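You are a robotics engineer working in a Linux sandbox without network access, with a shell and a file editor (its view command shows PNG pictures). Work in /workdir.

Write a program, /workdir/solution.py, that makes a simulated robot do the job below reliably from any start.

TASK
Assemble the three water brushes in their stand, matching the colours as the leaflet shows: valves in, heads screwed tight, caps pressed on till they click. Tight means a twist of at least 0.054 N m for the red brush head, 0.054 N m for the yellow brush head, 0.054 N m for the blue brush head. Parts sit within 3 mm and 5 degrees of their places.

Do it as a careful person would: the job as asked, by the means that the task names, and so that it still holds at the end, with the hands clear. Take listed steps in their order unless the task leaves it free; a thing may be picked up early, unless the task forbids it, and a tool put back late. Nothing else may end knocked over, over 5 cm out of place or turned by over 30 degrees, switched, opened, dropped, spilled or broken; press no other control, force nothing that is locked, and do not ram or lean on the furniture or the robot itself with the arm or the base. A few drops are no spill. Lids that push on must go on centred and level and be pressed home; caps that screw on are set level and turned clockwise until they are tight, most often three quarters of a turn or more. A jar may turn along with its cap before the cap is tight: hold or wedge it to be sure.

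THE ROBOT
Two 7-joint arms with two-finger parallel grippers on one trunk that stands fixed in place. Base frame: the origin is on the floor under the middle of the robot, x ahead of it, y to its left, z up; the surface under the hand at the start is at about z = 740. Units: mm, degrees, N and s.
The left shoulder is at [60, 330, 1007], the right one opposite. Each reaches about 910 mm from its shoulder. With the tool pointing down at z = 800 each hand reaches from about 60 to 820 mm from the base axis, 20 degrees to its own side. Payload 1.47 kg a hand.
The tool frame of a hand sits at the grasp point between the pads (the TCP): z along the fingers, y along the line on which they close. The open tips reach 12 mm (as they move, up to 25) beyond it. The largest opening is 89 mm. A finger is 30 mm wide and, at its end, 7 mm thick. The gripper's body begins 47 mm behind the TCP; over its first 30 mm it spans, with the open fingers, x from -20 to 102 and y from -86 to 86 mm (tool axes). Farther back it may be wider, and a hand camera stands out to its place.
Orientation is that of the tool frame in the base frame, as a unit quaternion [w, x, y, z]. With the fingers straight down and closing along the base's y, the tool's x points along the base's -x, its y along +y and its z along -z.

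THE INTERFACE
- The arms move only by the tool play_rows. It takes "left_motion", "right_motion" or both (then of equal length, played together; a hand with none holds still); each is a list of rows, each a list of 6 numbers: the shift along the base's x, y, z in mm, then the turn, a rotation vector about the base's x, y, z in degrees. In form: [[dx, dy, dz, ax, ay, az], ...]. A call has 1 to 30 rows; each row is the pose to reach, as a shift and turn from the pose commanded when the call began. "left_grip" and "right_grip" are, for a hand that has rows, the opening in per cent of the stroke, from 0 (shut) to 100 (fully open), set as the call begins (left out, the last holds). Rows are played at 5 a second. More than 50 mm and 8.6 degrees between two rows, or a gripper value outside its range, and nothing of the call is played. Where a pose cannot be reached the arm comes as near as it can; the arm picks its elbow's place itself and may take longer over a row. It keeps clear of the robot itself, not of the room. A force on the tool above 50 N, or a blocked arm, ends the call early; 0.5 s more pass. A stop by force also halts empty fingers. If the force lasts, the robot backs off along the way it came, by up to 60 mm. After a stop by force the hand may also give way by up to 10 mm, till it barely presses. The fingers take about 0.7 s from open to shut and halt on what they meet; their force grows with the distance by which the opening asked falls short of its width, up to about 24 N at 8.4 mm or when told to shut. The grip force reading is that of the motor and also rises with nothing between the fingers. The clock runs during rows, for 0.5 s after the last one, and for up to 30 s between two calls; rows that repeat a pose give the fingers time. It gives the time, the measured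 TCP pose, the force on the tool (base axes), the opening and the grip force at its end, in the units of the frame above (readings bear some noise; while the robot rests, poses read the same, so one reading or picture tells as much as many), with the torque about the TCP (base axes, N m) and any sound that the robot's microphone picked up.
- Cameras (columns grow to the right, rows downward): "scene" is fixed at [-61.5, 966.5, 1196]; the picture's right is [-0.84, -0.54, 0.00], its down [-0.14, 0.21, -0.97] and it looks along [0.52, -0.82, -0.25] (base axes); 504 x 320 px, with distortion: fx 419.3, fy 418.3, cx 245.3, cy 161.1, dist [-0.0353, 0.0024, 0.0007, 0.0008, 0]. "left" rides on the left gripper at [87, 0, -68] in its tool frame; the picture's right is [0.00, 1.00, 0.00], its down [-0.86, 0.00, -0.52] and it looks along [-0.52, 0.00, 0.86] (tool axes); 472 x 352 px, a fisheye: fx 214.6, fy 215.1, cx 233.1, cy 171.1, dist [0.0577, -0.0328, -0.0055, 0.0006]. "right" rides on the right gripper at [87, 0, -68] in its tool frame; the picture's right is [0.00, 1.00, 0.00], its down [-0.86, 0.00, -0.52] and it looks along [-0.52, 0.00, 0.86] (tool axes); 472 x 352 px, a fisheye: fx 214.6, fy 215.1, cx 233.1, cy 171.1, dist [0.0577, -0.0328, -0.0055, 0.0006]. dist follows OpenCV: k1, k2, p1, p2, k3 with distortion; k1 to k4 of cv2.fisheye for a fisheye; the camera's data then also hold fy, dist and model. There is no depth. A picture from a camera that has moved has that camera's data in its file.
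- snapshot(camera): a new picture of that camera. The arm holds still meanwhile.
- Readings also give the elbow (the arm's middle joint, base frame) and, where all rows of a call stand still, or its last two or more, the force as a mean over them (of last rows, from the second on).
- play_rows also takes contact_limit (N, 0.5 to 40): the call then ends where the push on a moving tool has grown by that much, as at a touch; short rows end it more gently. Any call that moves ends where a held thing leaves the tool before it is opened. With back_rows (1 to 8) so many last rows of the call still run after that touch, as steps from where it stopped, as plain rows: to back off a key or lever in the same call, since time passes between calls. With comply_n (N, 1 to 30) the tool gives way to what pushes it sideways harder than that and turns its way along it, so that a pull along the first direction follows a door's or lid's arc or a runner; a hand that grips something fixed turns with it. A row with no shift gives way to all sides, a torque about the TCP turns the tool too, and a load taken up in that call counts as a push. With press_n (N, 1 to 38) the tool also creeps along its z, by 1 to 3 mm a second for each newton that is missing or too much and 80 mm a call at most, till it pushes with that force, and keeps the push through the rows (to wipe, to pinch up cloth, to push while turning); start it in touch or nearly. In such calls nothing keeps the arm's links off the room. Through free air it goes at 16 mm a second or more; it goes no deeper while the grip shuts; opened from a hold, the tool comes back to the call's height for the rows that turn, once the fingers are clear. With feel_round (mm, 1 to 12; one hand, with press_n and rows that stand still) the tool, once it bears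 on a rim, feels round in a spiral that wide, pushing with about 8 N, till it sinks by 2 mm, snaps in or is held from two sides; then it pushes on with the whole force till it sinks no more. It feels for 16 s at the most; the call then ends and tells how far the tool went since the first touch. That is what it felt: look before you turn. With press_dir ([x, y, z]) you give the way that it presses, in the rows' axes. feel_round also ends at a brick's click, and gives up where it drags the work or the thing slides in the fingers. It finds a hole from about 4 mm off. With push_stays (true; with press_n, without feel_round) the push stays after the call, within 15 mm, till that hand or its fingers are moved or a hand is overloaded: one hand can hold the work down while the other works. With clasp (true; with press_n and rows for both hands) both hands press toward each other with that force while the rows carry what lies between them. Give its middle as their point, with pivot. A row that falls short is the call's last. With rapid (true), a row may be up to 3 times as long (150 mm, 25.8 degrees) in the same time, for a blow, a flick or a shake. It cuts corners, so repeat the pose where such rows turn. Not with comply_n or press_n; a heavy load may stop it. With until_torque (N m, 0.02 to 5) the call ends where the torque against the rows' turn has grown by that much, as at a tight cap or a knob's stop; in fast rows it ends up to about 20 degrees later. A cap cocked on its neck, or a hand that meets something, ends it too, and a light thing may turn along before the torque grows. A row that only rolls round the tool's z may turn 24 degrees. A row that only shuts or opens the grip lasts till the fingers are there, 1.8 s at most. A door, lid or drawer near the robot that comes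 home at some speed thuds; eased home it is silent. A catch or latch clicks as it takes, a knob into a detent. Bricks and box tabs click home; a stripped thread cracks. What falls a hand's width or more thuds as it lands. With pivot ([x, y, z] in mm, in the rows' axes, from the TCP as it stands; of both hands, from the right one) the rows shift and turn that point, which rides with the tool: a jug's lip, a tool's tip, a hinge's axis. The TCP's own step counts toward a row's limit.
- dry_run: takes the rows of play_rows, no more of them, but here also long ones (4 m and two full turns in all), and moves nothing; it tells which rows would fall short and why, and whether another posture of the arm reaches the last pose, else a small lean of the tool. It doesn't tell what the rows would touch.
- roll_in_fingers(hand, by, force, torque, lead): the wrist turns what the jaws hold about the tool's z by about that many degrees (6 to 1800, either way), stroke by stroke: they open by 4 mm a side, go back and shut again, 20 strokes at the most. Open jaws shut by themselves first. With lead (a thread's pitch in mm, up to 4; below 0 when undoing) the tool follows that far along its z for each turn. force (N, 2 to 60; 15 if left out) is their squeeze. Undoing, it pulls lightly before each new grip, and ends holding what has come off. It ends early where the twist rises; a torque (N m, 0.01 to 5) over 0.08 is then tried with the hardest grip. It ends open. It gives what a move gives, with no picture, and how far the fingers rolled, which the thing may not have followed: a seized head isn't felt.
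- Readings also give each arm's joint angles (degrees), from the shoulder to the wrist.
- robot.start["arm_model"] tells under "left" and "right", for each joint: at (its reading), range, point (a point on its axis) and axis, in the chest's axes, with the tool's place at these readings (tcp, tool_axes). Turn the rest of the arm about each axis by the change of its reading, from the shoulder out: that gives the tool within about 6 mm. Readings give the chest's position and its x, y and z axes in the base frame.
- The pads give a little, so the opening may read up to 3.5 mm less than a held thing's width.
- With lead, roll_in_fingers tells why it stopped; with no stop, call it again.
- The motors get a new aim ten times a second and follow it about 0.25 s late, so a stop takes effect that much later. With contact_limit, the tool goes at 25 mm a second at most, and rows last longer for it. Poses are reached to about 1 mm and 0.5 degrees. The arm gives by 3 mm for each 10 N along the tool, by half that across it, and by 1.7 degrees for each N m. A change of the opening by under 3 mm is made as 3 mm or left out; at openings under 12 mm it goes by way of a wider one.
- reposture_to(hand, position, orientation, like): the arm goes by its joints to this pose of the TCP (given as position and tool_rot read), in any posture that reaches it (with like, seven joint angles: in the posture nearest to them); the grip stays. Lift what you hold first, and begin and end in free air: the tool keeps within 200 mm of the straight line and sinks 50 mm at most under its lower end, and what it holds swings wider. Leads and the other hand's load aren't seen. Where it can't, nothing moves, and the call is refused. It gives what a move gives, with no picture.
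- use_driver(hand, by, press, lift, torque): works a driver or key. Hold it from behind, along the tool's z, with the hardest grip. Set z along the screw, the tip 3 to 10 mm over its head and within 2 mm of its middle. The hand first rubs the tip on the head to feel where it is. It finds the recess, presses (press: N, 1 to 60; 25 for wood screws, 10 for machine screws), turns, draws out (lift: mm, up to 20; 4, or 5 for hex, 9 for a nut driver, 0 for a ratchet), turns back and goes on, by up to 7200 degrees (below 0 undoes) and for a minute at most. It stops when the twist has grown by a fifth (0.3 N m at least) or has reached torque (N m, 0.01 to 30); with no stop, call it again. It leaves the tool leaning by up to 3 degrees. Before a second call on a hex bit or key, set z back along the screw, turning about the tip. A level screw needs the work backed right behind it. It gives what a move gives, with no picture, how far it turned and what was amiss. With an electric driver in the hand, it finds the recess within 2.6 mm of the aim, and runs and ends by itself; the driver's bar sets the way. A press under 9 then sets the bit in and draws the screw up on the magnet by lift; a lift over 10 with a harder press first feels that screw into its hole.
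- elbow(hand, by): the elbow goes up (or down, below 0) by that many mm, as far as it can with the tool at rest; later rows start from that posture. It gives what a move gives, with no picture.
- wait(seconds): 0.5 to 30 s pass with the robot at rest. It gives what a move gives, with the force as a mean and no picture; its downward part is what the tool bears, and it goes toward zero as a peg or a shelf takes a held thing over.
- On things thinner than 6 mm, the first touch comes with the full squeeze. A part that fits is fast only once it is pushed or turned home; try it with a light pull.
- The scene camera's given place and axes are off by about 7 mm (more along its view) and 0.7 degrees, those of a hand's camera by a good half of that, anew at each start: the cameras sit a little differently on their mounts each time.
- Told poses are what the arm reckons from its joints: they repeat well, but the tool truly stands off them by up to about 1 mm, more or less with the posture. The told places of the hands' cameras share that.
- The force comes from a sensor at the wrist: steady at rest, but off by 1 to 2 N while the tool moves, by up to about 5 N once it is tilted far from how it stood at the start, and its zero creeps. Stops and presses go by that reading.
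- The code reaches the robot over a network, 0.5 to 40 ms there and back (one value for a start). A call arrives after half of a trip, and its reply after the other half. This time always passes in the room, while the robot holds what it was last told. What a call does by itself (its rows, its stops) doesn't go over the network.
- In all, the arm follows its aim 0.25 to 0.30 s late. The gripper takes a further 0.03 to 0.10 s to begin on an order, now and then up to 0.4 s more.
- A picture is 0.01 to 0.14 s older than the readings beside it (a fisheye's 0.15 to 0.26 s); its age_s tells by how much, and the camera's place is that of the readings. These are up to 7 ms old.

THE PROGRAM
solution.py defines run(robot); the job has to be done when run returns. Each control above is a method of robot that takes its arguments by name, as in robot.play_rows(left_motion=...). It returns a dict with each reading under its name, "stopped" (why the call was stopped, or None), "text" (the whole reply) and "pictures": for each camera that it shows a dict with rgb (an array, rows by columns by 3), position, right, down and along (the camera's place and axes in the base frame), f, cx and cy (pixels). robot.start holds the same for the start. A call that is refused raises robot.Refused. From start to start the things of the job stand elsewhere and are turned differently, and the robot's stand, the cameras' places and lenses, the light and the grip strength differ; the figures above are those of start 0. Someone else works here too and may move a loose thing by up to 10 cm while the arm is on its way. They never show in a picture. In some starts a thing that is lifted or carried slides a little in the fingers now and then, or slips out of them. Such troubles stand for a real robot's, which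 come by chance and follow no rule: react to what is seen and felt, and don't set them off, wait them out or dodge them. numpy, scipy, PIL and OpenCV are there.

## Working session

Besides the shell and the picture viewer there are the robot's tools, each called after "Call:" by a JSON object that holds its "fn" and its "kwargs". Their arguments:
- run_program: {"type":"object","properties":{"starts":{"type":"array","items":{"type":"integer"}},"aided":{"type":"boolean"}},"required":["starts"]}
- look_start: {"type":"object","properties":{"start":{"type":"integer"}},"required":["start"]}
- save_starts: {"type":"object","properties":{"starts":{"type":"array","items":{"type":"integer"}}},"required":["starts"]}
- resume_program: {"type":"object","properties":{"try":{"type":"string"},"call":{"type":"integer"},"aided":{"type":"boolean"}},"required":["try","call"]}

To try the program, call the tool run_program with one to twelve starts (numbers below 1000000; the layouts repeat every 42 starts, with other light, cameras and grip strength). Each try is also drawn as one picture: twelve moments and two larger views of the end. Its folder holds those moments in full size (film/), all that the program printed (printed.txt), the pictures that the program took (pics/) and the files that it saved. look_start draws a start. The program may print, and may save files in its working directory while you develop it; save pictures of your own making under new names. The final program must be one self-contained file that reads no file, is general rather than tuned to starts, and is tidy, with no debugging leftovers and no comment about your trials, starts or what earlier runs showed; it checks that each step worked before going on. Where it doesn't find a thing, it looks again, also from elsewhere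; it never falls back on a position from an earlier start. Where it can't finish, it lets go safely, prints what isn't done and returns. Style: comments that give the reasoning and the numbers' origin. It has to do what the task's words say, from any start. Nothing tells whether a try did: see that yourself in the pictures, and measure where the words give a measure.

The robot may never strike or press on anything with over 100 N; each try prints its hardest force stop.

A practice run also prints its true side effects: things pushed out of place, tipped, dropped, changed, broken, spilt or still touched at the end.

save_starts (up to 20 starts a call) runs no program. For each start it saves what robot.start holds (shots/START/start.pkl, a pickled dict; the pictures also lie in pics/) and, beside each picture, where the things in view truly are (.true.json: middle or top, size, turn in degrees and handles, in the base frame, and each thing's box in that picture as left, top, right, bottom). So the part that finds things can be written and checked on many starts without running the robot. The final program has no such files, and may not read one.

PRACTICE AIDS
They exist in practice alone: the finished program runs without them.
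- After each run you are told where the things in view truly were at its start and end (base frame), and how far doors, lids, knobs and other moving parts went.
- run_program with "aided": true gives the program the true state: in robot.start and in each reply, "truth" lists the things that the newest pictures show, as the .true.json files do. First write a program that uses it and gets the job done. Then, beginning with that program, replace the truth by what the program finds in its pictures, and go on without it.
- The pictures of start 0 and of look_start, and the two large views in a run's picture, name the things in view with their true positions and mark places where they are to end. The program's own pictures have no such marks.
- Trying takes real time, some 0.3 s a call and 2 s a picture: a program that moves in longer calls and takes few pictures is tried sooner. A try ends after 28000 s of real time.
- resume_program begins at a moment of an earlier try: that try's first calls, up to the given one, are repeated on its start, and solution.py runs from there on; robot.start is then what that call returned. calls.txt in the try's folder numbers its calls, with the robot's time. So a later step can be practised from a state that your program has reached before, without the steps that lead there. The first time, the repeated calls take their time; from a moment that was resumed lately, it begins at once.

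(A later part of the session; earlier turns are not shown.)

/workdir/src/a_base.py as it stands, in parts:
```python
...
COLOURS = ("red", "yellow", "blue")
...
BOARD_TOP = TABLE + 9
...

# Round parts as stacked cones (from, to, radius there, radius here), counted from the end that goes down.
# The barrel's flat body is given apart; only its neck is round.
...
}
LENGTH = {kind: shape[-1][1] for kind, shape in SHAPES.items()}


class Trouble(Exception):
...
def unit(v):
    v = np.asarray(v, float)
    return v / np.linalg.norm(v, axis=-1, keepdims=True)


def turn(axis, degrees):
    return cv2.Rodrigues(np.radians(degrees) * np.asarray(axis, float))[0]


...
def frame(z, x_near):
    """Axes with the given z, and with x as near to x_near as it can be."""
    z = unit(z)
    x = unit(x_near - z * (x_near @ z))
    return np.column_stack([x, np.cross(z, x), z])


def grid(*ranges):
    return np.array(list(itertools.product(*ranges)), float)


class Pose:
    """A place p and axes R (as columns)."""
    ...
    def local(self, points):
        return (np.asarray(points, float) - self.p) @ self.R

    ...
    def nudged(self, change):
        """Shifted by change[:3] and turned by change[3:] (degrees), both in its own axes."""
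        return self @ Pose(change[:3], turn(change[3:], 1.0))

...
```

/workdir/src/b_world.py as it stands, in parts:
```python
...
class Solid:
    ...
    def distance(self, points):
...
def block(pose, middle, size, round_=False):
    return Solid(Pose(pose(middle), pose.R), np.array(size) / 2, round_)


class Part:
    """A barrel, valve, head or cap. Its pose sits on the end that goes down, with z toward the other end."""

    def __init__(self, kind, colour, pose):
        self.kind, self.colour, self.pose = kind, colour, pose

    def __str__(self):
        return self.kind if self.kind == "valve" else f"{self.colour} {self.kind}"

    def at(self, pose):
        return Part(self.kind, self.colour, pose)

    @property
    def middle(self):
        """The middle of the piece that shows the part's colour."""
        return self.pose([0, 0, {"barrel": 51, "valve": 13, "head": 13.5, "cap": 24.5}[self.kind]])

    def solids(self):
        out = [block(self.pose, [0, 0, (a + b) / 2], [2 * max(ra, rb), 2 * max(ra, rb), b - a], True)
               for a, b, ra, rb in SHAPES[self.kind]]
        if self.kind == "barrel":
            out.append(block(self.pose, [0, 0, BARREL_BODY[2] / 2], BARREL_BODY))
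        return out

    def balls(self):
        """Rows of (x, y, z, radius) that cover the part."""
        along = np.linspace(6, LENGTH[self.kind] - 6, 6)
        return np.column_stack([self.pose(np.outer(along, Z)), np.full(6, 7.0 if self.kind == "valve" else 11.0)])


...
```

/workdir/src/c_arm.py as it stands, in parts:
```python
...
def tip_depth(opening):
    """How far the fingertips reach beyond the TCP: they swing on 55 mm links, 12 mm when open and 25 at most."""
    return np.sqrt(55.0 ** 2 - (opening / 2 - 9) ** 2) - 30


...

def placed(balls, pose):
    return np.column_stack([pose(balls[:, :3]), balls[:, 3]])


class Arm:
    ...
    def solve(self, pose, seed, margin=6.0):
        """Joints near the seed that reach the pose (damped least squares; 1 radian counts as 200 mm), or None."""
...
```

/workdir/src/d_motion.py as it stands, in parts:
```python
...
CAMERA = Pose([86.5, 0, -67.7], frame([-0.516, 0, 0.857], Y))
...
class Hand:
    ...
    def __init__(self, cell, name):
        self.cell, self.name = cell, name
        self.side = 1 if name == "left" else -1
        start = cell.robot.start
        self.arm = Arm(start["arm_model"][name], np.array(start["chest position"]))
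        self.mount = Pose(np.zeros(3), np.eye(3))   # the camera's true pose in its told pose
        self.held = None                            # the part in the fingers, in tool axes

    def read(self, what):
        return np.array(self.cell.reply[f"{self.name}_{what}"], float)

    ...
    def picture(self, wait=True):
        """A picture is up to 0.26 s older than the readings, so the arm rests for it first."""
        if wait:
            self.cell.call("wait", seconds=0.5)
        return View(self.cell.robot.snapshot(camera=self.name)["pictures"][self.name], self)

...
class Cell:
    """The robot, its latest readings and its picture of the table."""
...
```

View /workdir/v/a.png

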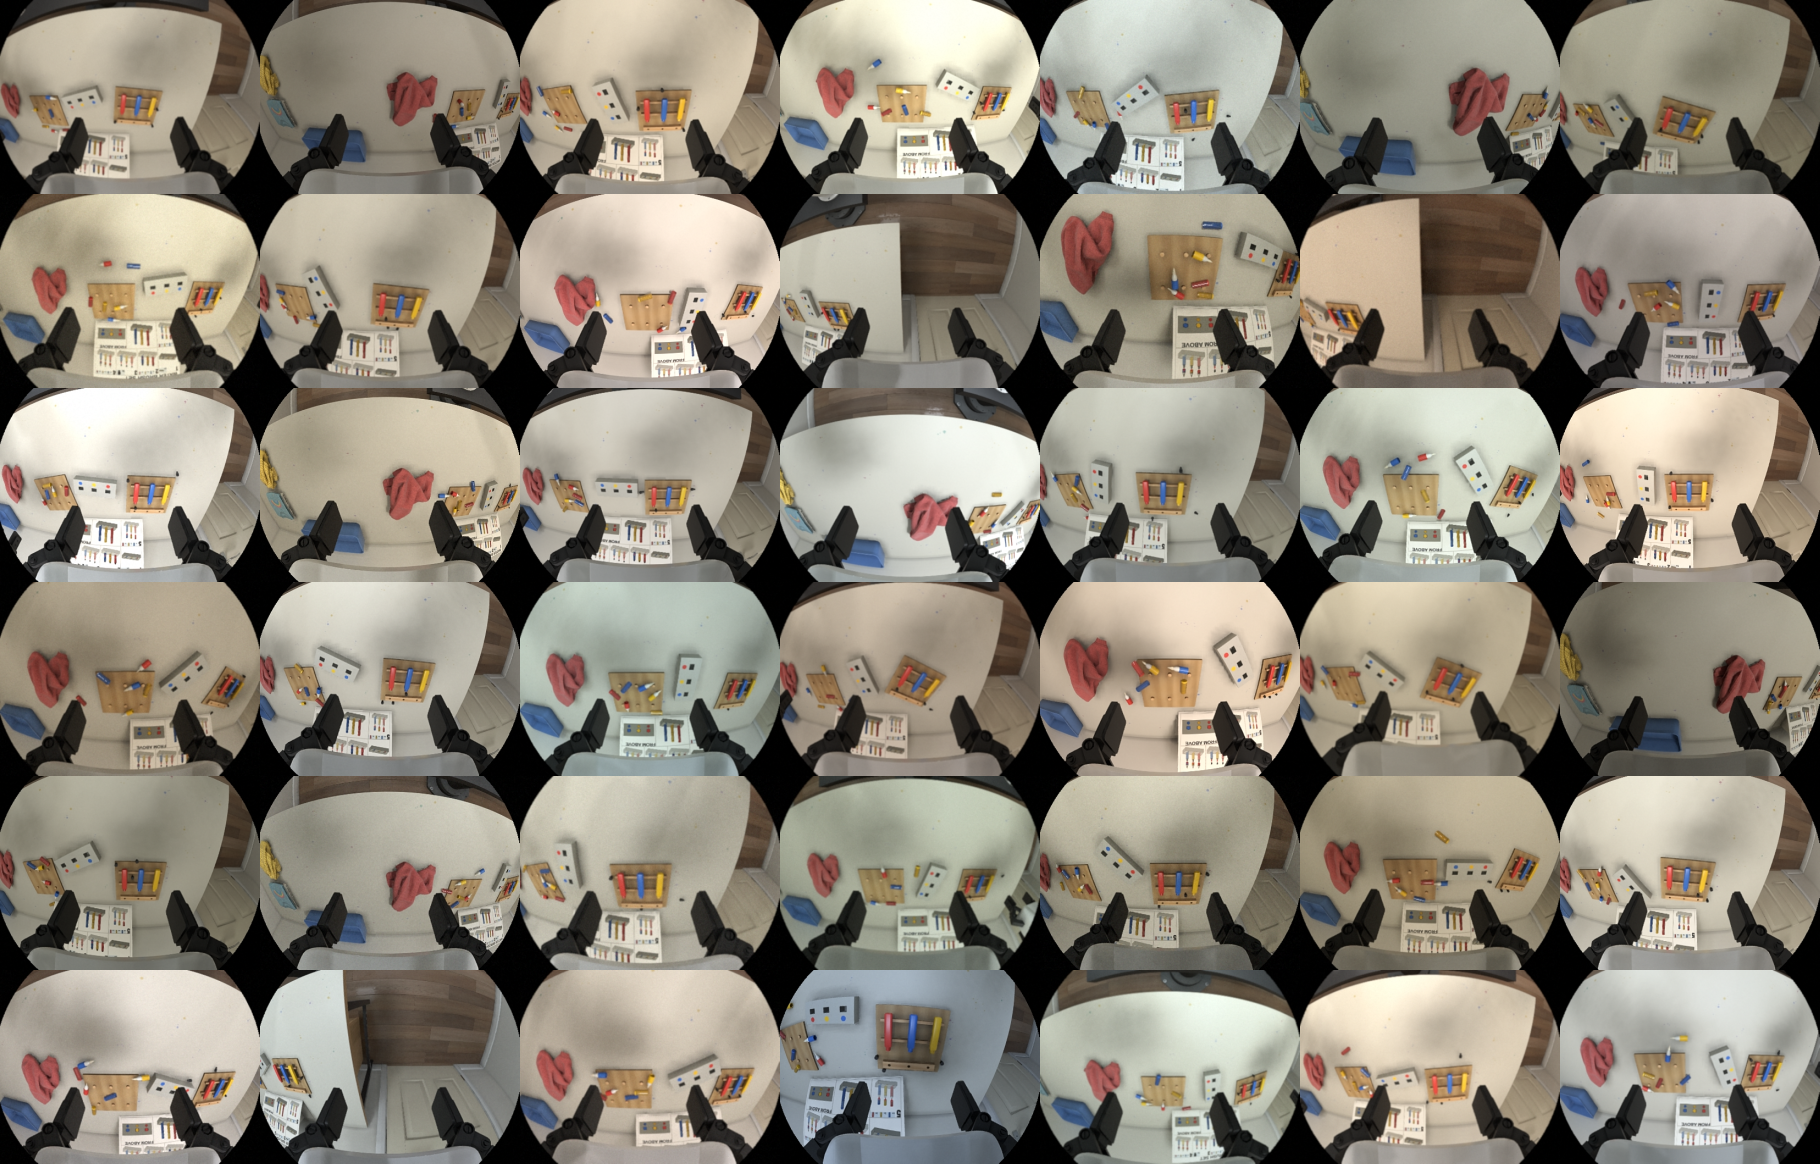

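```bash
cd /workdir && ls runs; python3 - <<'E'
import pickle,glob
for r in sorted(glob.glob('/workdir/runs/*/log.pkl')):
    L=pickle.load(open(r,'rb'))
    if isinstance(L,list): print(r,[(i,e['cam'][0],e['tag']) for i,e in enumerate(L)])
E
```

```text
002_start1
005_start42
006_start42
007_start42
008_start42
009_start42
010_start42
011_start42
012_start42
013_start13
014_start13
015_start18
015_start3
015_start4
/workdir/runs/005_start42/log.pkl [(0, 'r', 'cap'), (1, 'r', 'head'), (2, 'r', 'head2'), (3, 'r', 'head3'), (4, 'r', 'stand'), (5, 'l', 'barrel'), (6, 'l', 'valve'), (7, 'l', 'barrel2'), (8, 'l', 'leaflet')]
/workdir/runs/007_start42/log.pkl [(0, 'l', 'over'), (1, 'r', 'side'), (2, 'l', 'above'), (3, 'r', 'above'), (4, 'r', 'touch'), (5, 'r', 'feel'), (6, 'l', 'feel')]
/workdir/runs/010_start42/log.pkl [(0, 'r', 'valve'), (1, 'r', 'valve2'), (2, 'l', 'above'), (3, 'r', 'touch'), (4, 'r', 'feel'), (5, 'l', 'feel'), (6, 'r', 'press'), (7, 'r', 'free'), (8, 'l', 'free')]
/workdir/runs/011_start42/log.pkl [(0, 'r', 'pre'), (1, 'r', 'held'), (2, 'r', 'over'), (3, 'l', 'above'), (4, 'r', 'above'), (5, 'l', 'touch'), (6, 'l', 'feel'), (7, 'l', 'free'), (8, 'r', 'top'), (9, 'r', 'round'), (10, 'l', 'roll1'), (11, 'l', 'roll3'), (12, 'l', 'roll5'), (13, 'l', 'roll7')]
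/workdir/runs/012_start42/log.pkl []
/workdir/runs/014_start13/log.pkl [(0, 'r', 'side'), (1, 'r', 'front100'), (2, 'l', 'own100'), (3, 'r', 'front60'), (4, 'l', 'own60'), (5, 'r', 'front40'), (6, 'l', 'own40'), (7, 'r', 'front22'), (8, 'l', 'own22'), (9, 'r', 'front0'), (10, 'l', 'own0'), (11, 'r', 'side2'), (12, 'r', 'far'), (13, 'r', 'far2')]
```

```bash
cd /workdir && python3 - <<'E'
import pickle,cv2,numpy as np
sel=[('007_start42',0),('007_start42',2),('007_start42',6),('010_start42',2),('010_start42',5),('010_start42',8),('011_start42',0),('011_start42',1),('011_start42',2),('011_start42',4),('011_start42',8),('011_start42',9)]
ims=[]
for r,i in sel:
    e=pickle.load(open(f'runs/{r}/log.pkl','rb'))[i]; a=e['pic']['rgb'][...,::-1].copy(); cv2.putText(a,f'{r} {i} {e["tag"]}',(3,12),0,0.45,(0,255,0),1); ims.append(a)
cv2.imwrite('v/a.png',np.vstack([np.hstack(ims[i:i+4]) for i in range(0,12,4)]))
E
```

```text
(no output)
```

View /workdir/v/a.png

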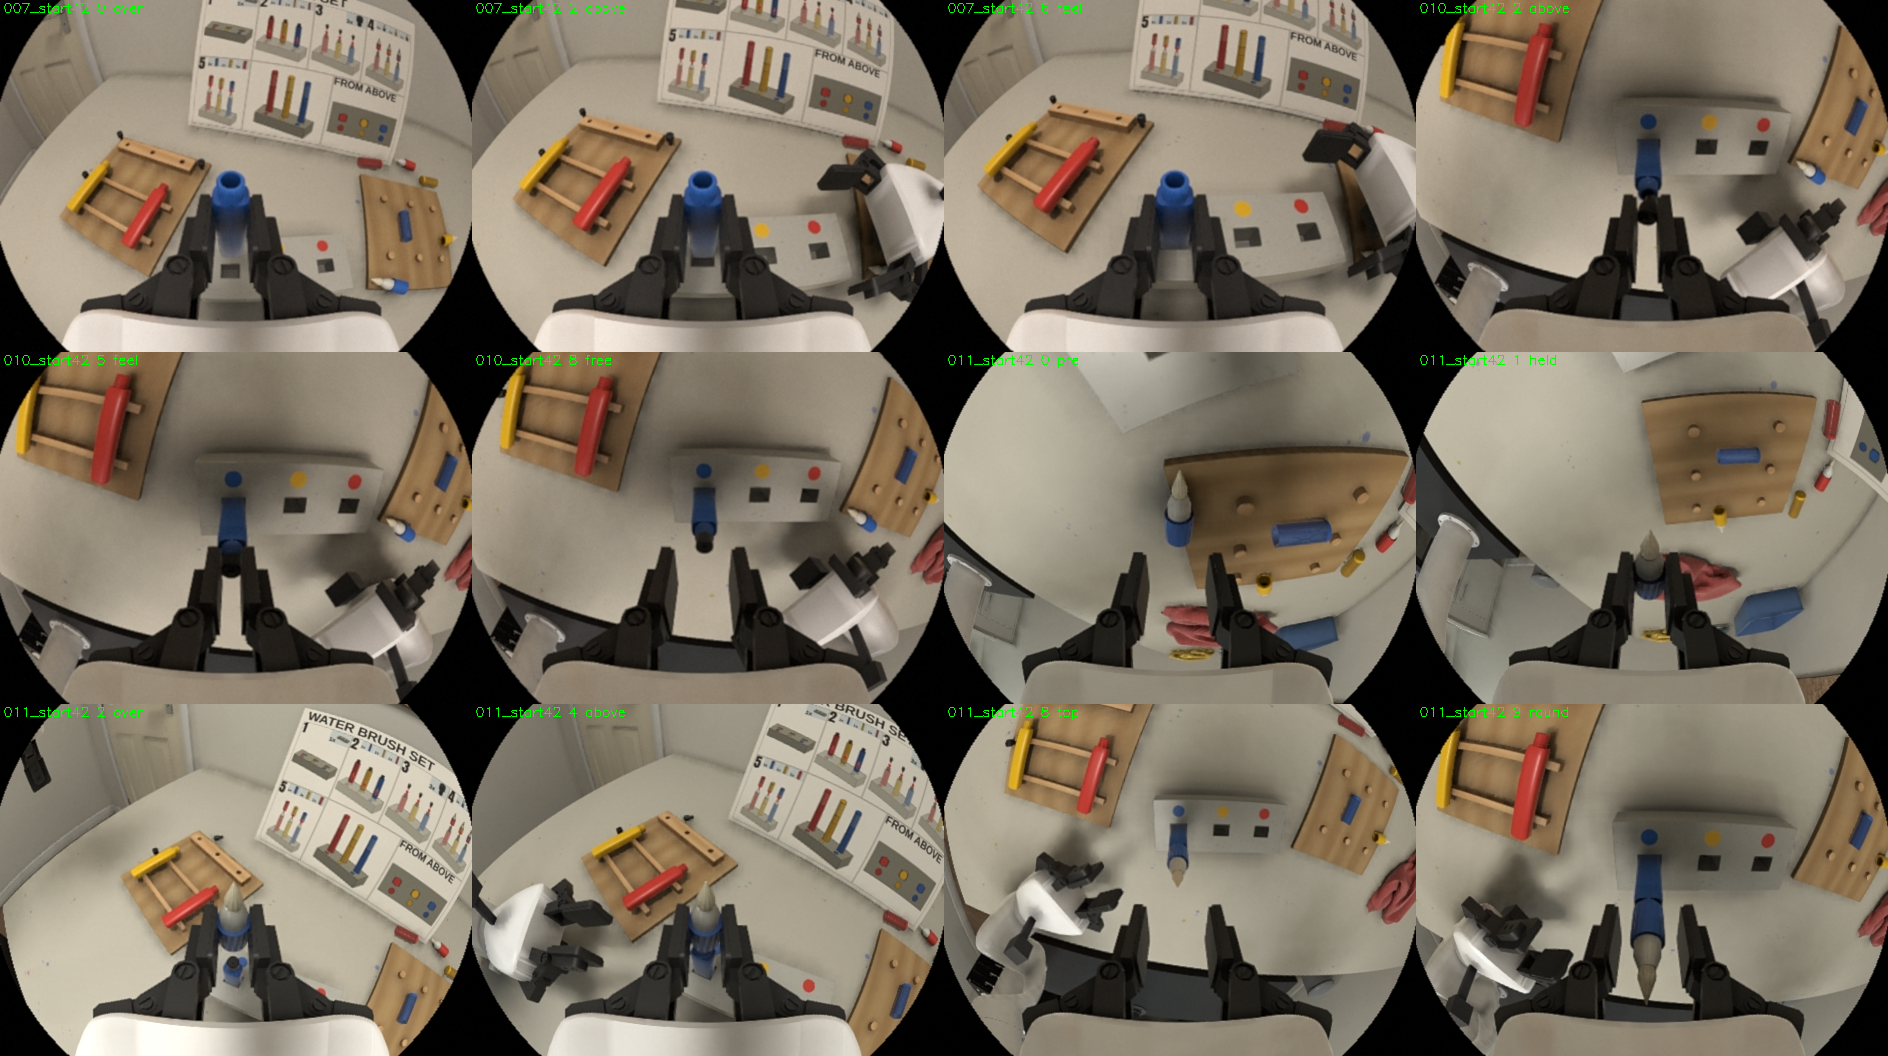

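```bash
cd /workdir && cat > src/e_view.py <<'E'


# ---------------------------------------------------------------- pictures

def ramp(value, zero, one):
    return np.clip((value - zero) / (one - zero), 0, 1)


def sample(image, pixels):
    """The image at fractional pixels, given in an array of any shape."""
    flat = np.asarray(pixels, np.float32).reshape(-1, 2)
    rows = np.pad(flat, ((0, -len(flat) % 1024), (0, 0))).reshape(-1, 1024, 2)   # OpenCV limits a map's sides
    values = cv2.remap(image, rows, None, cv2.INTER_LINEAR, borderMode=cv2.BORDER_REPLICATE)
    return values.reshape(-1, *image.shape[2:])[:len(flat)].reshape(*np.shape(pixels)[:-1], *image.shape[2:])


class View:
    """A picture of a hand's fisheye camera, with the place that it was taken from."""

    def __init__(self, picture, hand):
        self.hand, self.tool, self.opening = hand, hand.pose, hand.opening
        axes = np.column_stack([picture["right"], picture["down"], picture["along"]])
        self.told = Pose(picture["position"], Rotation.from_matrix(axes).as_matrix())
        self.focal, self.centre = np.array([picture["f"], picture["fy"]]), np.array([picture["cx"], picture["cy"]])
        self.lens = np.r_[picture["dist"][::-1], 1]
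        self.rgb, self.maps = picture["rgb"], {}

    @property
    def pose(self):
        return self.told @ self.hand.mount

    def project(self, points, pose=None):
        v = (pose or self.pose).local(points)
        out = np.hypot(v[..., 0], v[..., 1]) + 1e-9
        off_axis = np.minimum(np.arctan2(out, v[..., 2]), 1.4)
        return v[..., :2] * (off_axis * np.polyval(self.lens, off_axis ** 2) / out)[..., None] * self.focal + self.centre

    def scale(self, point):
        """Pixels per mm at a point."""
        return self.focal[0] / np.linalg.norm(point - self.pose.p)

    def map(self, name):
        if name not in self.maps:
            self.maps[name] = self.make_map(name).astype(np.float32)
        return self.maps[name]

    def at(self, name, points):
        return sample(self.map(name), self.project(points))

    def make_map(self, name):
        """How much each pixel is like a material, from 0 to 1. With the table taken as neutral, the plastics have
        hues of 0, 44 and 221 degrees and a saturation of 0.5 to 0.8; the wood has hue 33 and saturation 0.35."""
        if name == "rgb":
            return self.rgb / self.hand.white
        if name == "free":
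            return self.free_pixels()
        hue, saturation, value = cv2.split(cv2.cvtColor(cv2.GaussianBlur(self.map("rgb"), (0, 0), 0.6), cv2.COLOR_RGB2HSV))
        saturation = saturation * value / (value + 6)   # the hue of nearly black pixels is only grain
        if name == "red":
            return ramp(np.abs((hue + 180) % 360 - 180), 24, 12) * ramp(saturation, 0.15, 0.42)
        if name == "blue":
            return ramp(np.abs(hue - 221), 40, 20) * ramp(saturation, 0.15, 0.42)
        if name == "yellow":
            return ramp(np.abs(hue - 46), 20, 12) * ramp(saturation + 0.014 * np.minimum(hue - 40, 12), 0.42, 0.58)
        if name == "wood":
            return ramp(np.abs(hue - 31), 16, 8) * ramp(saturation, 0.1, 0.26)
        if name == "colourful":
            return ramp(saturation, 0.12, 0.35)
        if name == "white":
            return ramp(saturation, 0.3, 0.12)
        # The black valves are darker or greyer than whatever is round them, in light and in shadow alike.
        blackness = -np.log(value + 4) - 2 * saturation
        size = int(np.clip(26 * self.focal[0] / max(self.told.p[2] - BOARD_TOP, 1), 15, 45))
        standing_out = cv2.morphologyEx(blackness, cv2.MORPH_TOPHAT, np.ones((size, size), np.uint8))
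        return ramp(standing_out, 0.15, 0.65) * ramp(saturation, 0.36, 0.22) * ramp(value / np.percentile(value, 85), 0.8, 0.55)

    def free_pixels(self):
        """1 inside the lens's circle wherever the hand itself is not in the way."""
        height, width = self.rgb.shape[:2]
        u, v = np.meshgrid(np.arange(width), np.arange(height))
        free = (np.hypot(u - self.centre[0], v - self.centre[1]) < 1.05 * self.focal[0]).astype(np.uint8)
        free[:2], free[int(self.centre[1] + 0.62 * self.focal[1]):] = 0, 0
        for corners in finger_boxes(self.opening):
            cv2.fillConvexPoly(free, cv2.convexHull(self.project(self.tool(corners)).round().astype(np.int32)), 0)
        return cv2.erode(free, np.ones((3, 3), np.uint8))
E
cat >> src/c_arm.py <<'E'
E
python3 - <<'E'
import re
s=open('/workdir/src/c_arm.py').read()
s=s.replace('''def placed(balls, pose):''','''def finger_boxes(opening):
    """Corners of the convex pieces that hide part of the hand's own picture: tips, fingers, knuckles and links."""
    tip, half = tip_depth(opening), opening / 2
    spans = [((-15, 15), (half, half + 7), (tip - 12, tip)), ((-15, 15), (half, half + 13), (tip - 48, tip - 12)),
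             ((-18, 18), (half, half + 19), (tip - 64, tip - 46)), ((-9, 9), (half, half + 34), (tip - 80, tip - 55)),
             ((-9, 9), (half, half + 54), (tip - 85, tip - 68))]
    return [grid(*span) * [1, side, 1] for span in spans for side in (-1, 1)]


def placed(balls, pose):''')
open('/workdir/src/c_arm.py','w').write(s)
s=open('/workdir/src/d_motion.py').read()
s=s.replace('''        self.held = None  ''','''        self.white = np.ones(3)                     # the table's colour in this camera
        self.held = None  ''')
open('/workdir/src/d_motion.py','w').write(s)
E
cat > tools/dev.py <<'E'
# offline harness: loads src/*.py and rebuilds Views from logged pictures
import glob,pickle,sys,time,types
for f in sorted(glob.glob('/workdir/src/*.py')): exec(compile(open(f).read(),f,'exec'))
np.set_printoptions(precision=2,suppress=True,linewidth=200)
MODEL=pickle.load(open('/workdir/shots/0/start.pkl','rb'))
def load(run):
    d=pickle.load(open(f'/workdir/runs/{run}/log.pkl','rb')); log=d['log'] if isinstance(d,dict) else d
    cell=Cell(types.SimpleNamespace(start=MODEL)); views=[]
    for e in log:
        cell.reply=e['read']; v=View(e['pic'],cell.hands[e['cam']]); v.tag=e['tag']; v.cam=e['cam']; v.read=e['read']; views.append(v)
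    for h in cell.hands.values():
        vs=[v for v in views if v.hand is h and v.tag=='survey'] or [v for v in views if v.hand is h]
        if vs:
            px=np.concatenate([v.rgb[20:200:4,100:380:4].reshape(-1,3) for v in vs]).astype(float); px=px[(px.max(1)<250)&(px.max(1)>70)]
            h.white=3*np.median(px/px.sum(1,keepdims=True),0)
    return cell,views,(d.get('truth') if isinstance(d,dict) else None)
def sheet(ims,cols,out='/workdir/v/a.png',scale=1):
    ims=[np.ascontiguousarray(np.clip(i,0,255).astype(np.uint8)) for i in ims]; ims=[np.dstack([i]*3) if i.ndim==2 else i for i in ims]
    h=max(i.shape[0] for i in ims); w=max(i.shape[1] for i in ims); M=np.zeros(((len(ims)+cols-1)//cols*h,cols*w,3),np.uint8)
    for k,i in enumerate(ims): M[k//cols*h:k//cols*h+i.shape[0],k%cols*w:k%cols*w+i.shape[1]]=i
    if scale!=1: M=cv2.resize(M,None,fx=scale,fy=scale,interpolation=cv2.INTER_AREA if scale<1 else cv2.INTER_CUBIC)
    cv2.imwrite(out,M[...,::-1])
def false(v):
    m=lambda n:v.map(n)[...,None]
    a=m('red')*[255,0,0]+m('yellow')*[255,255,0]+m('blue')*[0,80,255]+m('wood')*[70,40,0]+m('dark')*[255,255,255]
    return np.clip(a,0,255)*(0.5+0.5*m('free'))+(1-m('free'))*[0,60,0]
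E
cat > exp/t1.py <<'E'
exec(open('/workdir/tools/dev.py').read())
ims=[]
for r,idx in (('015_start4',(3,9,19,33)),('015_start3',(6,11,18,36)),('015_start18',(4,9,18,27))):
    c,V,T=load(r); ims+=[V[i].map('rgb') for i in idx]+[false(V[i]) for i in idx]
sheet(ims,4,scale=.9)
E
python3 exp/t1.py
```

```text
(no output)
```

View /workdir/v/a.png

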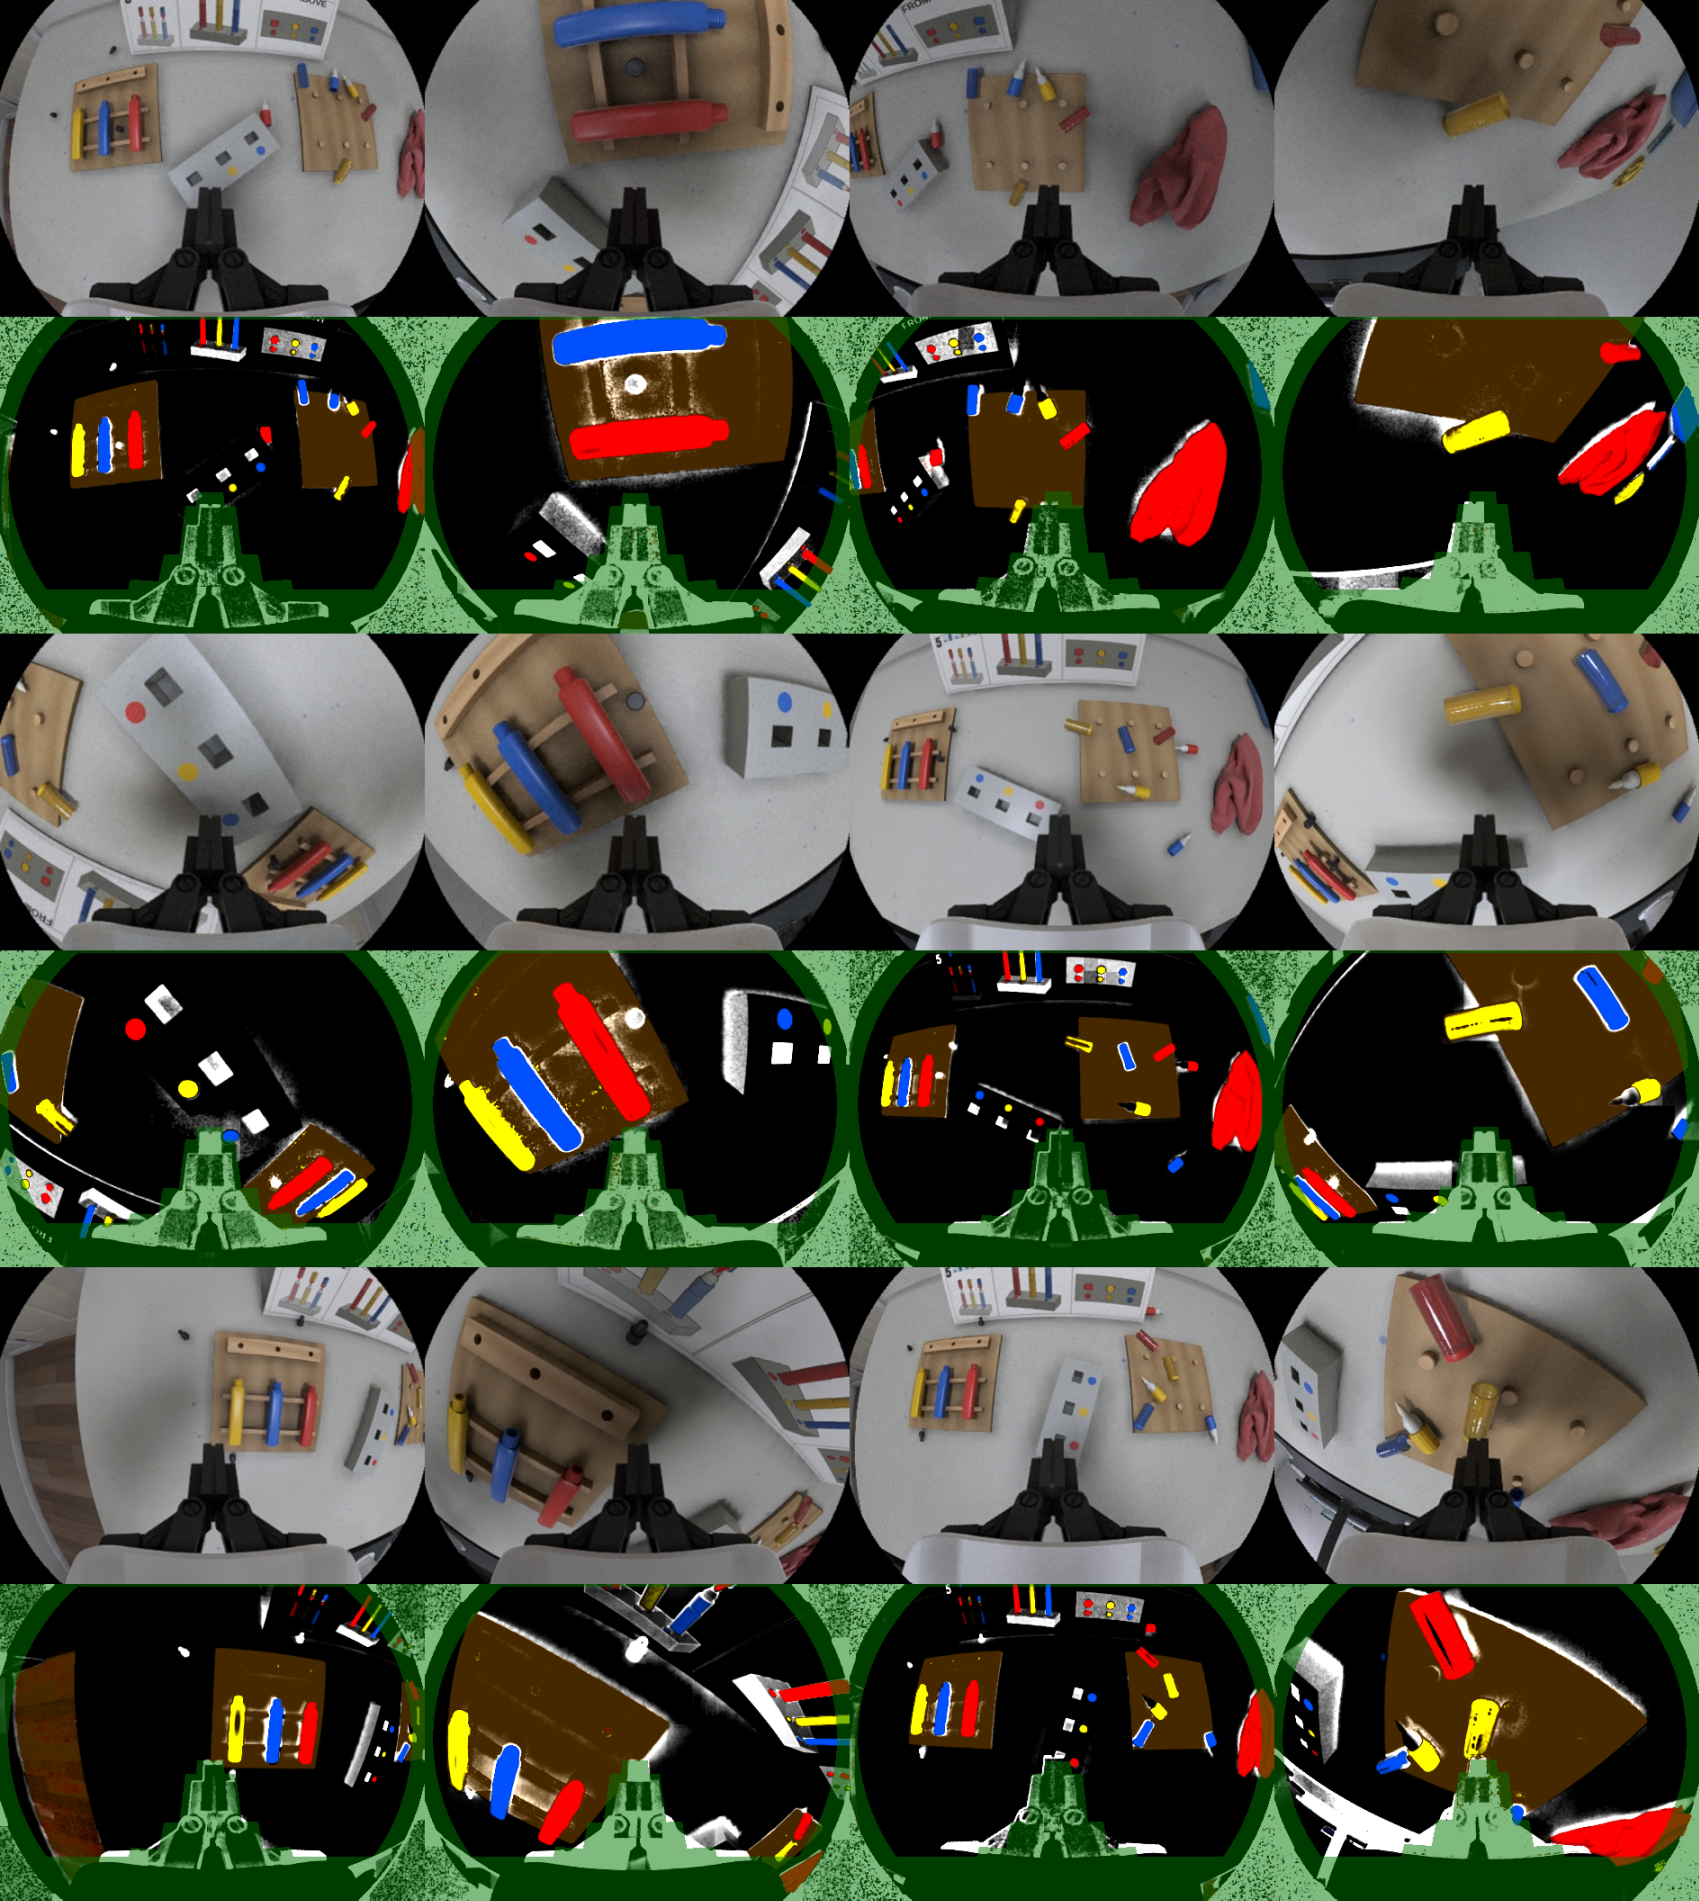

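```bash
cd /workdir && python3 - <<'E'
s=open('/workdir/src/e_view.py').read()
a=s.index('        if name == "red":'); b=s.index('    def free_pixels')
s=s[:a]+'''        if name in HUES:
            off = np.abs((hue - HUES[name] + 180) % 360 - 180)
            strength = ramp(saturation + 0.014 * np.minimum(hue - 40, 12), 0.42, 0.58) if name == "yellow" \\
                else ramp(saturation, 0.18, 0.45)
            # Closing fills the glint that runs along a round part.
            return cv2.morphologyEx(ramp(off, 24, 12) * strength, cv2.MORPH_CLOSE, np.ones((3, 3), np.uint8))
        if name == "wood":
            return ramp(np.abs(hue - 31), 16, 8) * ramp(saturation, 0.1, 0.26)
        if name == "colourful":
            return ramp(saturation, 0.12, 0.35)
        if name == "white":
            return ramp(saturation, 0.3, 0.12)
        # The black valves are darker or greyer than whatever is round them, in light and in shadow alike.
        blackness = -np.log(value + 4) - 2.5 * np.minimum(saturation, 0.3)
        size = int(np.clip(26 * self.focal[0] / max(self.told.p[2] - BOARD_TOP, 1), 15, 45))
        standing_out = cv2.morphologyEx(blackness, cv2.MORPH_TOPHAT, np.ones((size, size), np.uint8))
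        dark = ramp(standing_out, 0.15, 0.65) * ramp(saturation, 0.3, 0.16) * ramp(value / np.percentile(value, 85), 0.8, 0.55)
        # Blue blurred into wood looks grey too.
        return dark * (1 - cv2.dilate(self.map("blue"), np.ones((5, 5), np.uint8)))

'''+s[b:]
s=s.replace('''def ramp(value''','''HUES = {"red": 0, "yellow": 46, "blue": 221}


def ramp(value''').replace('''the plastics have
        hues of 0, 44 and 221 degrees and a saturation of 0.5 to 0.8; the wood has hue 33 and saturation 0.35."""''','''the plastics have
        a saturation of 0.5 to 0.8; the wood has hue 33 and saturation 0.35."""''')
open('/workdir/src/e_view.py','w').write(s)

s=open('/workdir/src/a_base.py').read()
a=s.index('# Round parts as'); b=s.index('LENGTH =')
s=s[:a]+'''# The parts as stacked cones (from, to, radius at "from", radius at "to", material), counted from the end that goes
# down. "own" is the part's colour. The barrel's flat body is given apart; only its neck is round.
BARREL_BODY = np.array([20.0, 15.0, 90.0])
SHAPES = {
    "barrel": [(90, 102, 6.3, 6.3, "own")],
    "valve": [(0, 1.5, 2.4, 3.6, "dark"), (1.5, 10, 3.6, 3.6, "dark"), (10, 20, 5.9, 5.9, "dark"), (20, 22, 2.2, 2.2, "dark")],
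    "head": [(0, 27, 10, 10, "own"), (27, 34, 8, 8, None), (34, 43, 8, 4, None), (43, 58, 4, 1, None)],
    "cap": [(0, 44.5, 9.5, 9.5, "own"), (44.5, 48, 10, 10, "own"), (48, 49, 10, 8.8, "own")],
}
'''+s[b:]
open('/workdir/src/a_base.py','w').write(s)

s=open('/workdir/src/b_world.py').read()
s=s.replace('''class Part:
''','''def ring(radius, z=0.0, x=0.0, y=0.0):
    around = np.linspace(0, 2 * np.pi, 24, endpoint=False)
    return np.column_stack([x + radius * np.cos(around), y + radius * np.sin(around), np.full(24, z)])


def corners(middle, size):
    return np.array(middle) + grid(*[(-0.5, 0.5)] * 3) * size


class Part:
''')
s=s.replace("for a, b, ra, rb in SHAPES[self.kind]]","for a, b, ra, rb, _ in SHAPES[self.kind]]")
s=s.replace('''    def solids(self):
        out = [block(self.pose, [0, 0, (a''','''    def pieces(self):
        """Convex pieces, as (vertices in the part's axes, material)."""
        out = [(np.vstack([ring(ra, a), ring(rb, b)]), self.colour if material == "own" else material)
               for a, b, ra, rb, material in SHAPES[self.kind]]
        if self.kind == "barrel":   # its edges are rounded by 3 mm
            x, y, length = BARREL_BODY / 2 - 3
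            body = [ring(r, length + 3 + end * (length + out), sx * x, sy * y)[::2]
                    for sx, sy, end in grid(*[(-1, 1)] * 3) for r, out in ((3, 0), (2.1, 2.1), (0.5, 3))]
            out.append((np.vstack(body), self.colour))
        return out

    def solids(self):
        out = [block(self.pose, [0, 0, (a''')
s=s.replace('''        return self.pose([0, 0, {"barrel": 51, "valve": 13, "head": 13.5, "cap": 24.5}[self.kind]])''','''        return self.pose(MIDDLE[self.kind] * Z)''')
open('/workdir/src/b_world.py','w').write(s)
s=open('/workdir/src/a_base.py').read()
s=s.replace('''for kind, shape in SHAPES.items()}
''','''for kind, shape in SHAPES.items()}
MIDDLE = {"barrel": 51.0, "valve": 13.0, "head": 13.5, "cap": 24.5}   # of the piece that shows the part's colour
''')
open('/workdir/src/a_base.py','w').write(s)
E
cat > src/f_fit.py <<'E'


# ---------------------------------------------------------------- laying a known shape over its edges in pictures

def outline(pieces, pose, view):
    """The visible outline of convex pieces stacked along z: points in their axes, outward normals, and materials."""
    eye = pose.local(view.pose.p)
    axes = frame(np.mean([vertices.mean(axis=0) for vertices, _ in pieces], axis=0) - eye, unit([1, 0.37, 0.11]))

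    def flat(points):   # as a pinhole camera that looks straight at the thing would see it
        v = (points - eye) @ axes
        return v[:, :2] / v[:, 2:]

    loops = [vertices[cv2.convexHull(flat(vertices).astype(np.float32), returnPoints=False).ravel()] for vertices, _ in pieces]
    loops = [np.vstack([loop, loop[:1]]) for loop in loops]
    depth = [np.abs(vertices[:, 2].mean() - eye[2]) for vertices, _ in pieces]
    points, normals, materials = [], [], []
    for i, loop in enumerate(loops):
        along = np.r_[0, np.cumsum(np.linalg.norm(np.diff(view.project(pose(loop)), axis=0), axis=1))]
        steps = np.arange(0.5, along[-1], 2.0)
        here, ahead = (np.column_stack([np.interp(s, along, loop[:, k]) for k in range(3)]) for s in (steps, steps + 0.4))
        for j, other in enumerate(loops):
            if j != i and (depth[j] < depth[i] or pieces[j][1] == pieces[i][1]):
                rim = flat(other)
                outward = unit(np.diff(rim, axis=0) + 1e-12)[:, ::-1] * [1, -1]
                shown = ((flat(here)[:, None] - rim[:-1]) * outward).sum(axis=2).max(axis=1) > 1 / view.focal[0]
                here, ahead = here[shown], ahead[shown]
        points.append(here)
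        normals.append(unit(view.project(pose(ahead)) - view.project(pose(here)) + 1e-9)[:, ::-1] * [1, -1])
        materials += [pieces[i][1]] * len(here)
    return np.vstack(points), np.vstack(normals), np.array(materials, object)


def edges(view, pixels, normals, materials, reach):
    """Along each normal, the offset of the nearest strong edge that has the material inside, and how clear it is."""
    steps = np.arange(-reach - 2, reach + 2.1, 0.5)
    lines = pixels[:, None] + steps[:, None] * normals[:, None]
    rgb = sample(view.map("rgb"), lines)
    slope = np.zeros(lines.shape[:2])
    slope[:, 1:-1] = np.linalg.norm(rgb[:, 2:] - rgb[:, :-2], axis=2) / (rgb.mean(axis=(1, 2))[:, None] + 25)
    right_way = np.full_like(slope, 0.4)
    for material in set(materials) - {None}:
        likeness = sample(view.map(material), lines[materials == material])
        right_way[materials == material, 4:-4] = np.clip(likeness[:, :-8] - likeness[:, 8:], 0.02, 1)
    merit = np.sqrt(slope) * right_way * np.exp(-0.7 * (steps / reach) ** 2)
    merit[:, 1:-1] *= (slope[:, 1:-1] >= slope[:, 2:]) & (slope[:, 1:-1] >= slope[:, :-2])
    rows, best = np.arange(len(pixels)), merit[:, 4:-4].argmax(axis=1) + 4
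    before, peak, after = (slope[rows, best + k] for k in (-1, 0, 1))
    offset = steps[best] + 0.25 * np.clip((before - after) / (before - 2 * peak + after - 1e-9), -2, 2)
    return offset, ramp(peak, 0.04, 0.14) * right_way[rows, best] * (merit[rows, best] > 0)


def shows(view, points, solids):
    """Which points are hidden neither by the hand nor by the given solids."""
    shown = view.at("free", points) > 0.99
    toward = unit(view.pose.p - points)
    probes = (points[:, None] + np.arange(3, 130, 5.0)[:, None] * toward[:, None]).reshape(-1, 3)
    for solid in solids:
        shown &= solid.distance(probes).reshape(len(points), -1).min(axis=1) > 1.0
    return shown


def fit(pieces, pose, views, slack, pivot=np.zeros(3), reach=5.0, solids=(), masked=True):
    """Moves a shape until its outline lies on edges in all views. Slack tells how far (one sigma: mm along, then
    degrees about, its own axes) the given pose may be off at the pivot; reach is the first search's, in pixels.
    Returns the pose, and the share of the outline that then has an edge."""
    def moved(change):
        R = turn(change[3:], 1.0)
        return pose @ Pose(pivot + change[:3] - R @ pivot, R)

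    change, slack, support = np.zeros(6), np.maximum(slack, 1e-3), 0.0
    for radius in np.round(2 * np.geomspace(reach, 1.5, 5)) / 2:
        now, nudges = moved(change), [moved(change + 0.1 * step) for step in np.eye(6)]
        slopes, offsets, clear = [np.zeros((0, 6))], [[]], [[]]
        for view in views:
            points, normals, materials = outline(pieces, now, view)
            keep = shows(view, now(points), solids) if masked and len(points) else np.ones(len(points), bool)
            if keep.any():
                points, normals, pixels = points[keep], normals[keep], view.project(now(points[keep]))
                offset, clearness = edges(view, pixels, normals, materials[keep], radius)
                slopes.append(np.column_stack([((view.project(n(points)) - pixels) * normals).sum(axis=1) / 0.1 for n in nudges]))
                offsets.append(offset)
                clear.append(clearness)
        J, offsets, clear = np.vstack(slopes), np.concatenate(offsets), np.concatenate(clear)
        if not len(offsets):
            break
        step = np.zeros(6)
        for width in (radius, radius / 2, radius / 3):   # reweighting lets go of edges that belong to other things
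            weights = clear / (1 + ((offsets - J @ step) / width) ** 2) ** 2
            step = np.linalg.solve((J.T * weights) @ J + np.diag(slack ** -2), (J.T * weights) @ offsets - change / slack ** 2)
        change = change + step
        support = float((ramp(clear, 0, 0.35) * ramp(np.abs(offsets - J @ step), 1.4, 0.6)).mean())
    return moved(change), support
E
cat >> tools/dev.py <<'E'
def overlay(v,things,centre,size,px=300,edge=True):
    ray=unit(centre-v.pose.p); R=frame(ray,v.pose.R[:,0]); g=(np.arange(px)+.5)/px*size-size/2
    P=centre+g[None,:,None]*R[:,0]+g[:,None,None]*R[:,1]; uv=v.project(P).astype(np.float32)
    im=cv2.remap(v.map('rgb'),uv,None,cv2.INTER_CUBIC); im=np.ascontiguousarray(np.clip(im*min(2,200/np.percentile(im,98)),0,255).astype(np.uint8))
    for t in things:
        pieces,pose=(t.pieces(),t.pose) if hasattr(t,'pose') else t
        pts=pose(outline(pieces,pose,v)[0]); d=(pts-v.pose.p)@R; q=d[:,:2]/d[:,2:]*np.linalg.norm(centre-v.pose.p); q=(q/size+.5)*px-.5
        for a in q: cv2.circle(im,tuple((a*16).round().astype(int).tolist()),12,(0,255,0),-1,cv2.LINE_AA,4)
    return im
def label(im,t):
    im=np.ascontiguousarray(np.clip(im,0,255).astype(np.uint8)); cv2.putText(im,t,(3,12),0,0.42,(255,0,255),1); return im
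def tfind(T,name): return [t for t in T if name in t['name'] and 'centre' in t]
E
cat > exp/t2.py <<'E'
exec(open('/workdir/tools/dev.py').read())
# dots: measured pixel centres per view, then hand-eye adjustments with several pose sources
for r in ('015_start3','015_start4','015_start18'):
    c,V,T=load(r); st=tfind(T,'stand')[-1]; print(r,st['centre'],st['yaw'])
    S0=Pose([*st['centre'][:2],776],turn(Z,st['yaw']))
    for h in c.hands.values():
        vs=[v for v in V if v.hand is h and v.tag in('survey','calib')]
        best=max(((sum(v.at(k,S(np.array([[(i-1)*56*o,21,0]])))[0] for v in vs for i,k in enumerate(COLOURS)),o,S) for o in(1,-1) for S in(S0,Pose(S0.p,S0.R@turn(Z,180)))),key=lambda t:t[0])
        _,o,S=best; obs=[]
        for v in vs:
            for i,k in enumerate(COLOURS):
                loc=np.array([(i-1)*56*o,21,0.]); P=Pose(S(loc),S.R)
                if not shows(v,P(ring(10)),[]).all(): continue
                p,sup=fit([(ring(7.5),k)],P,[v],[8,8,0,0,0,0],reach=float(round(min(12,7*v.scale(P.p)))))
                if sup>.8: obs.append((v,loc,v.project(p.p),sup))
        print(h.name,'order',o,len(obs),'told cam in tool',np.array([v.tool.local(v.told.p) for v in vs]).round(1).tolist())
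        for src in('told','tool'):
            def res(x):
                m=Pose(x[:3],turn(x[3:6],1.)); s=S.nudged(np.r_[x[6:9],0,0,x[9]])
                return np.concatenate([(v.project(s(loc),(v.told if src=='told' else Pose(v.tool(CAMERA.p),v.told.R))@m)-uv)/v.scale(S.p) for v,loc,uv,_ in obs])
            x=least_squares(lambda x:np.r_[res(x)/.4,x[:3]/4,x[3:6]/.6],np.zeros(10)).x
            print('  ',src,x,'rms mm',np.sqrt((res(x)**2).mean()).round(2),'max',np.abs(res(x)).max().round(2),'stand',S(x[6:9]))
E
python3 exp/t2.py
```

```text
015_start3 [532.0, -1.0, 758.0] 67.0
left order -1 19 told cam in tool [[86.0, -0.1, -67.5], [86.3, 0.3, -67.0], [86.7, -0.3, -67.0], [86.0, -0.2, -67.4], [86.4, 0.1, -67.2], [86.7, 0.1, -67.1], [86.6, 0.1, -67.1]]
   told [ 0.43 -1.17  1.25  0.13 -0.24 -0.41 -0.29  0.27 -0.06  0.16] rms mm 0.22 max 0.68 stand [532.36  -0.84 775.94]
   tool [ 0.37 -0.48  0.91  0.34 -0.2  -0.32 -0.22  0.19  1.07  0.06] rms mm 0.26 max 0.71 stand [532.26  -0.87 777.07]
right order -1 21 told cam in tool [[88.4, -0.1, -68.0], [88.4, -0.2, -67.6], [88.1, 0.1, -68.5], [88.3, 0.7, -67.5], [86.9, -1.2, -68.9], [87.7, 0.6, -69.2], [85.6, 0.5, -68.9]]
   told [-0.12 -2.   -3.08 -0.17  0.18 -0.16 -1.1   1.31  1.57  0.22] rms mm 0.19 max 0.48 stand [533.64  -0.5  777.57]
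   tool [-0.15 -2.01 -3.07 -0.1   0.17 -0.21 -0.67  0.22  0.22  0.27] rms mm 0.2 max 0.44 stand [532.47  -0.47 776.22]
015_start4 [553.0, 67.0, 758.0] -54.0
left order -1 17 told cam in tool [[86.1, 0.3, -67.6], [86.1, -0.2, -67.3], [86.4, 0.0, -67.1], [86.1, -0.1, -67.5], [86.5, -0.2, -67.4], [86.5, 0.1, -67.5], [86.4, 0.1, -67.0]]
   told [ 0.67 -3.41  4.33  0.43 -0.34 -0.28  0.46 -0.32 -0.29 -0.35] rms mm 0.18 max 0.37 stand [552.99  67.56 775.71]
   tool [ 0.5  -3.17  4.12  0.48 -0.3  -0.24  0.51 -0.25  0.36 -0.38] rms mm 0.2 max 0.46 stand [552.9   67.56 776.36]
right order -1 21 told cam in tool [[86.7, 0.7, -68.7], [86.6, 0.8, -68.3], [86.6, 1.0, -68.4], [86.4, 0.6, -69.2], [87.8, 0.7, -68.5], [85.8, 0.4, -68.7], [86.8, -1.3, -68.7]]
   told [ 6.71 -3.59 -3.08  0.28 -0.22 -0.45  0.71  0.32  1.48 -0.09] rms mm 0.36 max 0.85 stand [552.33  67.38 777.48]
   tool [ 6.74 -3.   -3.8   0.46 -0.26 -0.48  1.37 -0.78  1.28 -0.05] rms mm 0.34 max 0.77 stand [552.82  68.56 777.28]
015_start18 [574.0, -113.0, 758.0] -16.0
left order -1 18 told cam in tool [[86.2, -0.1, -67.3], [86.3, 0.2, -67.1], [86.4, -0.2, -67.3], [86.0, -0.1, -67.3], [86.5, -0.1, -67.1], [86.7, 0.0, -67.5], [86.7, -0.0, -67.1]]
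   told [-2.16  0.42 -2.53 -0.39  0.07 -0.2   0.04  0.4   0.06 -0.38] rms mm 0.12 max 0.5 stand [ 573.85 -113.37  776.06]
   tool [-2.24  0.61 -2.71 -0.31  0.09 -0.16  0.08  0.44  0.79 -0.43] rms mm 0.14 max 0.4 stand [ 573.81 -113.4   776.79]
right order -1 18 told cam in tool [[88.0, 1.1, -68.3], [87.7, 1.0, -68.2], [87.6, 1.2, -68.6], [87.4, 1.1, -68.1], [87.4, -0.4, -68.9], [87.1, 1.1, -68.6], [85.4, -0.3, -68.6]]
   told [ 3.79  3.56 -4.74 -0.15  0.04 -0.05 -1.15  0.82  1.49 -0.35] rms mm 0.12 max 0.28 stand [ 574.88 -114.11  777.49]
   tool [ 3.92  3.67 -5.02 -0.12  0.04 -0.03 -0.35  0.15  0.61 -0.4 ] rms mm 0.15 max 0.28 stand [ 574.29 -113.24  776.61]
```

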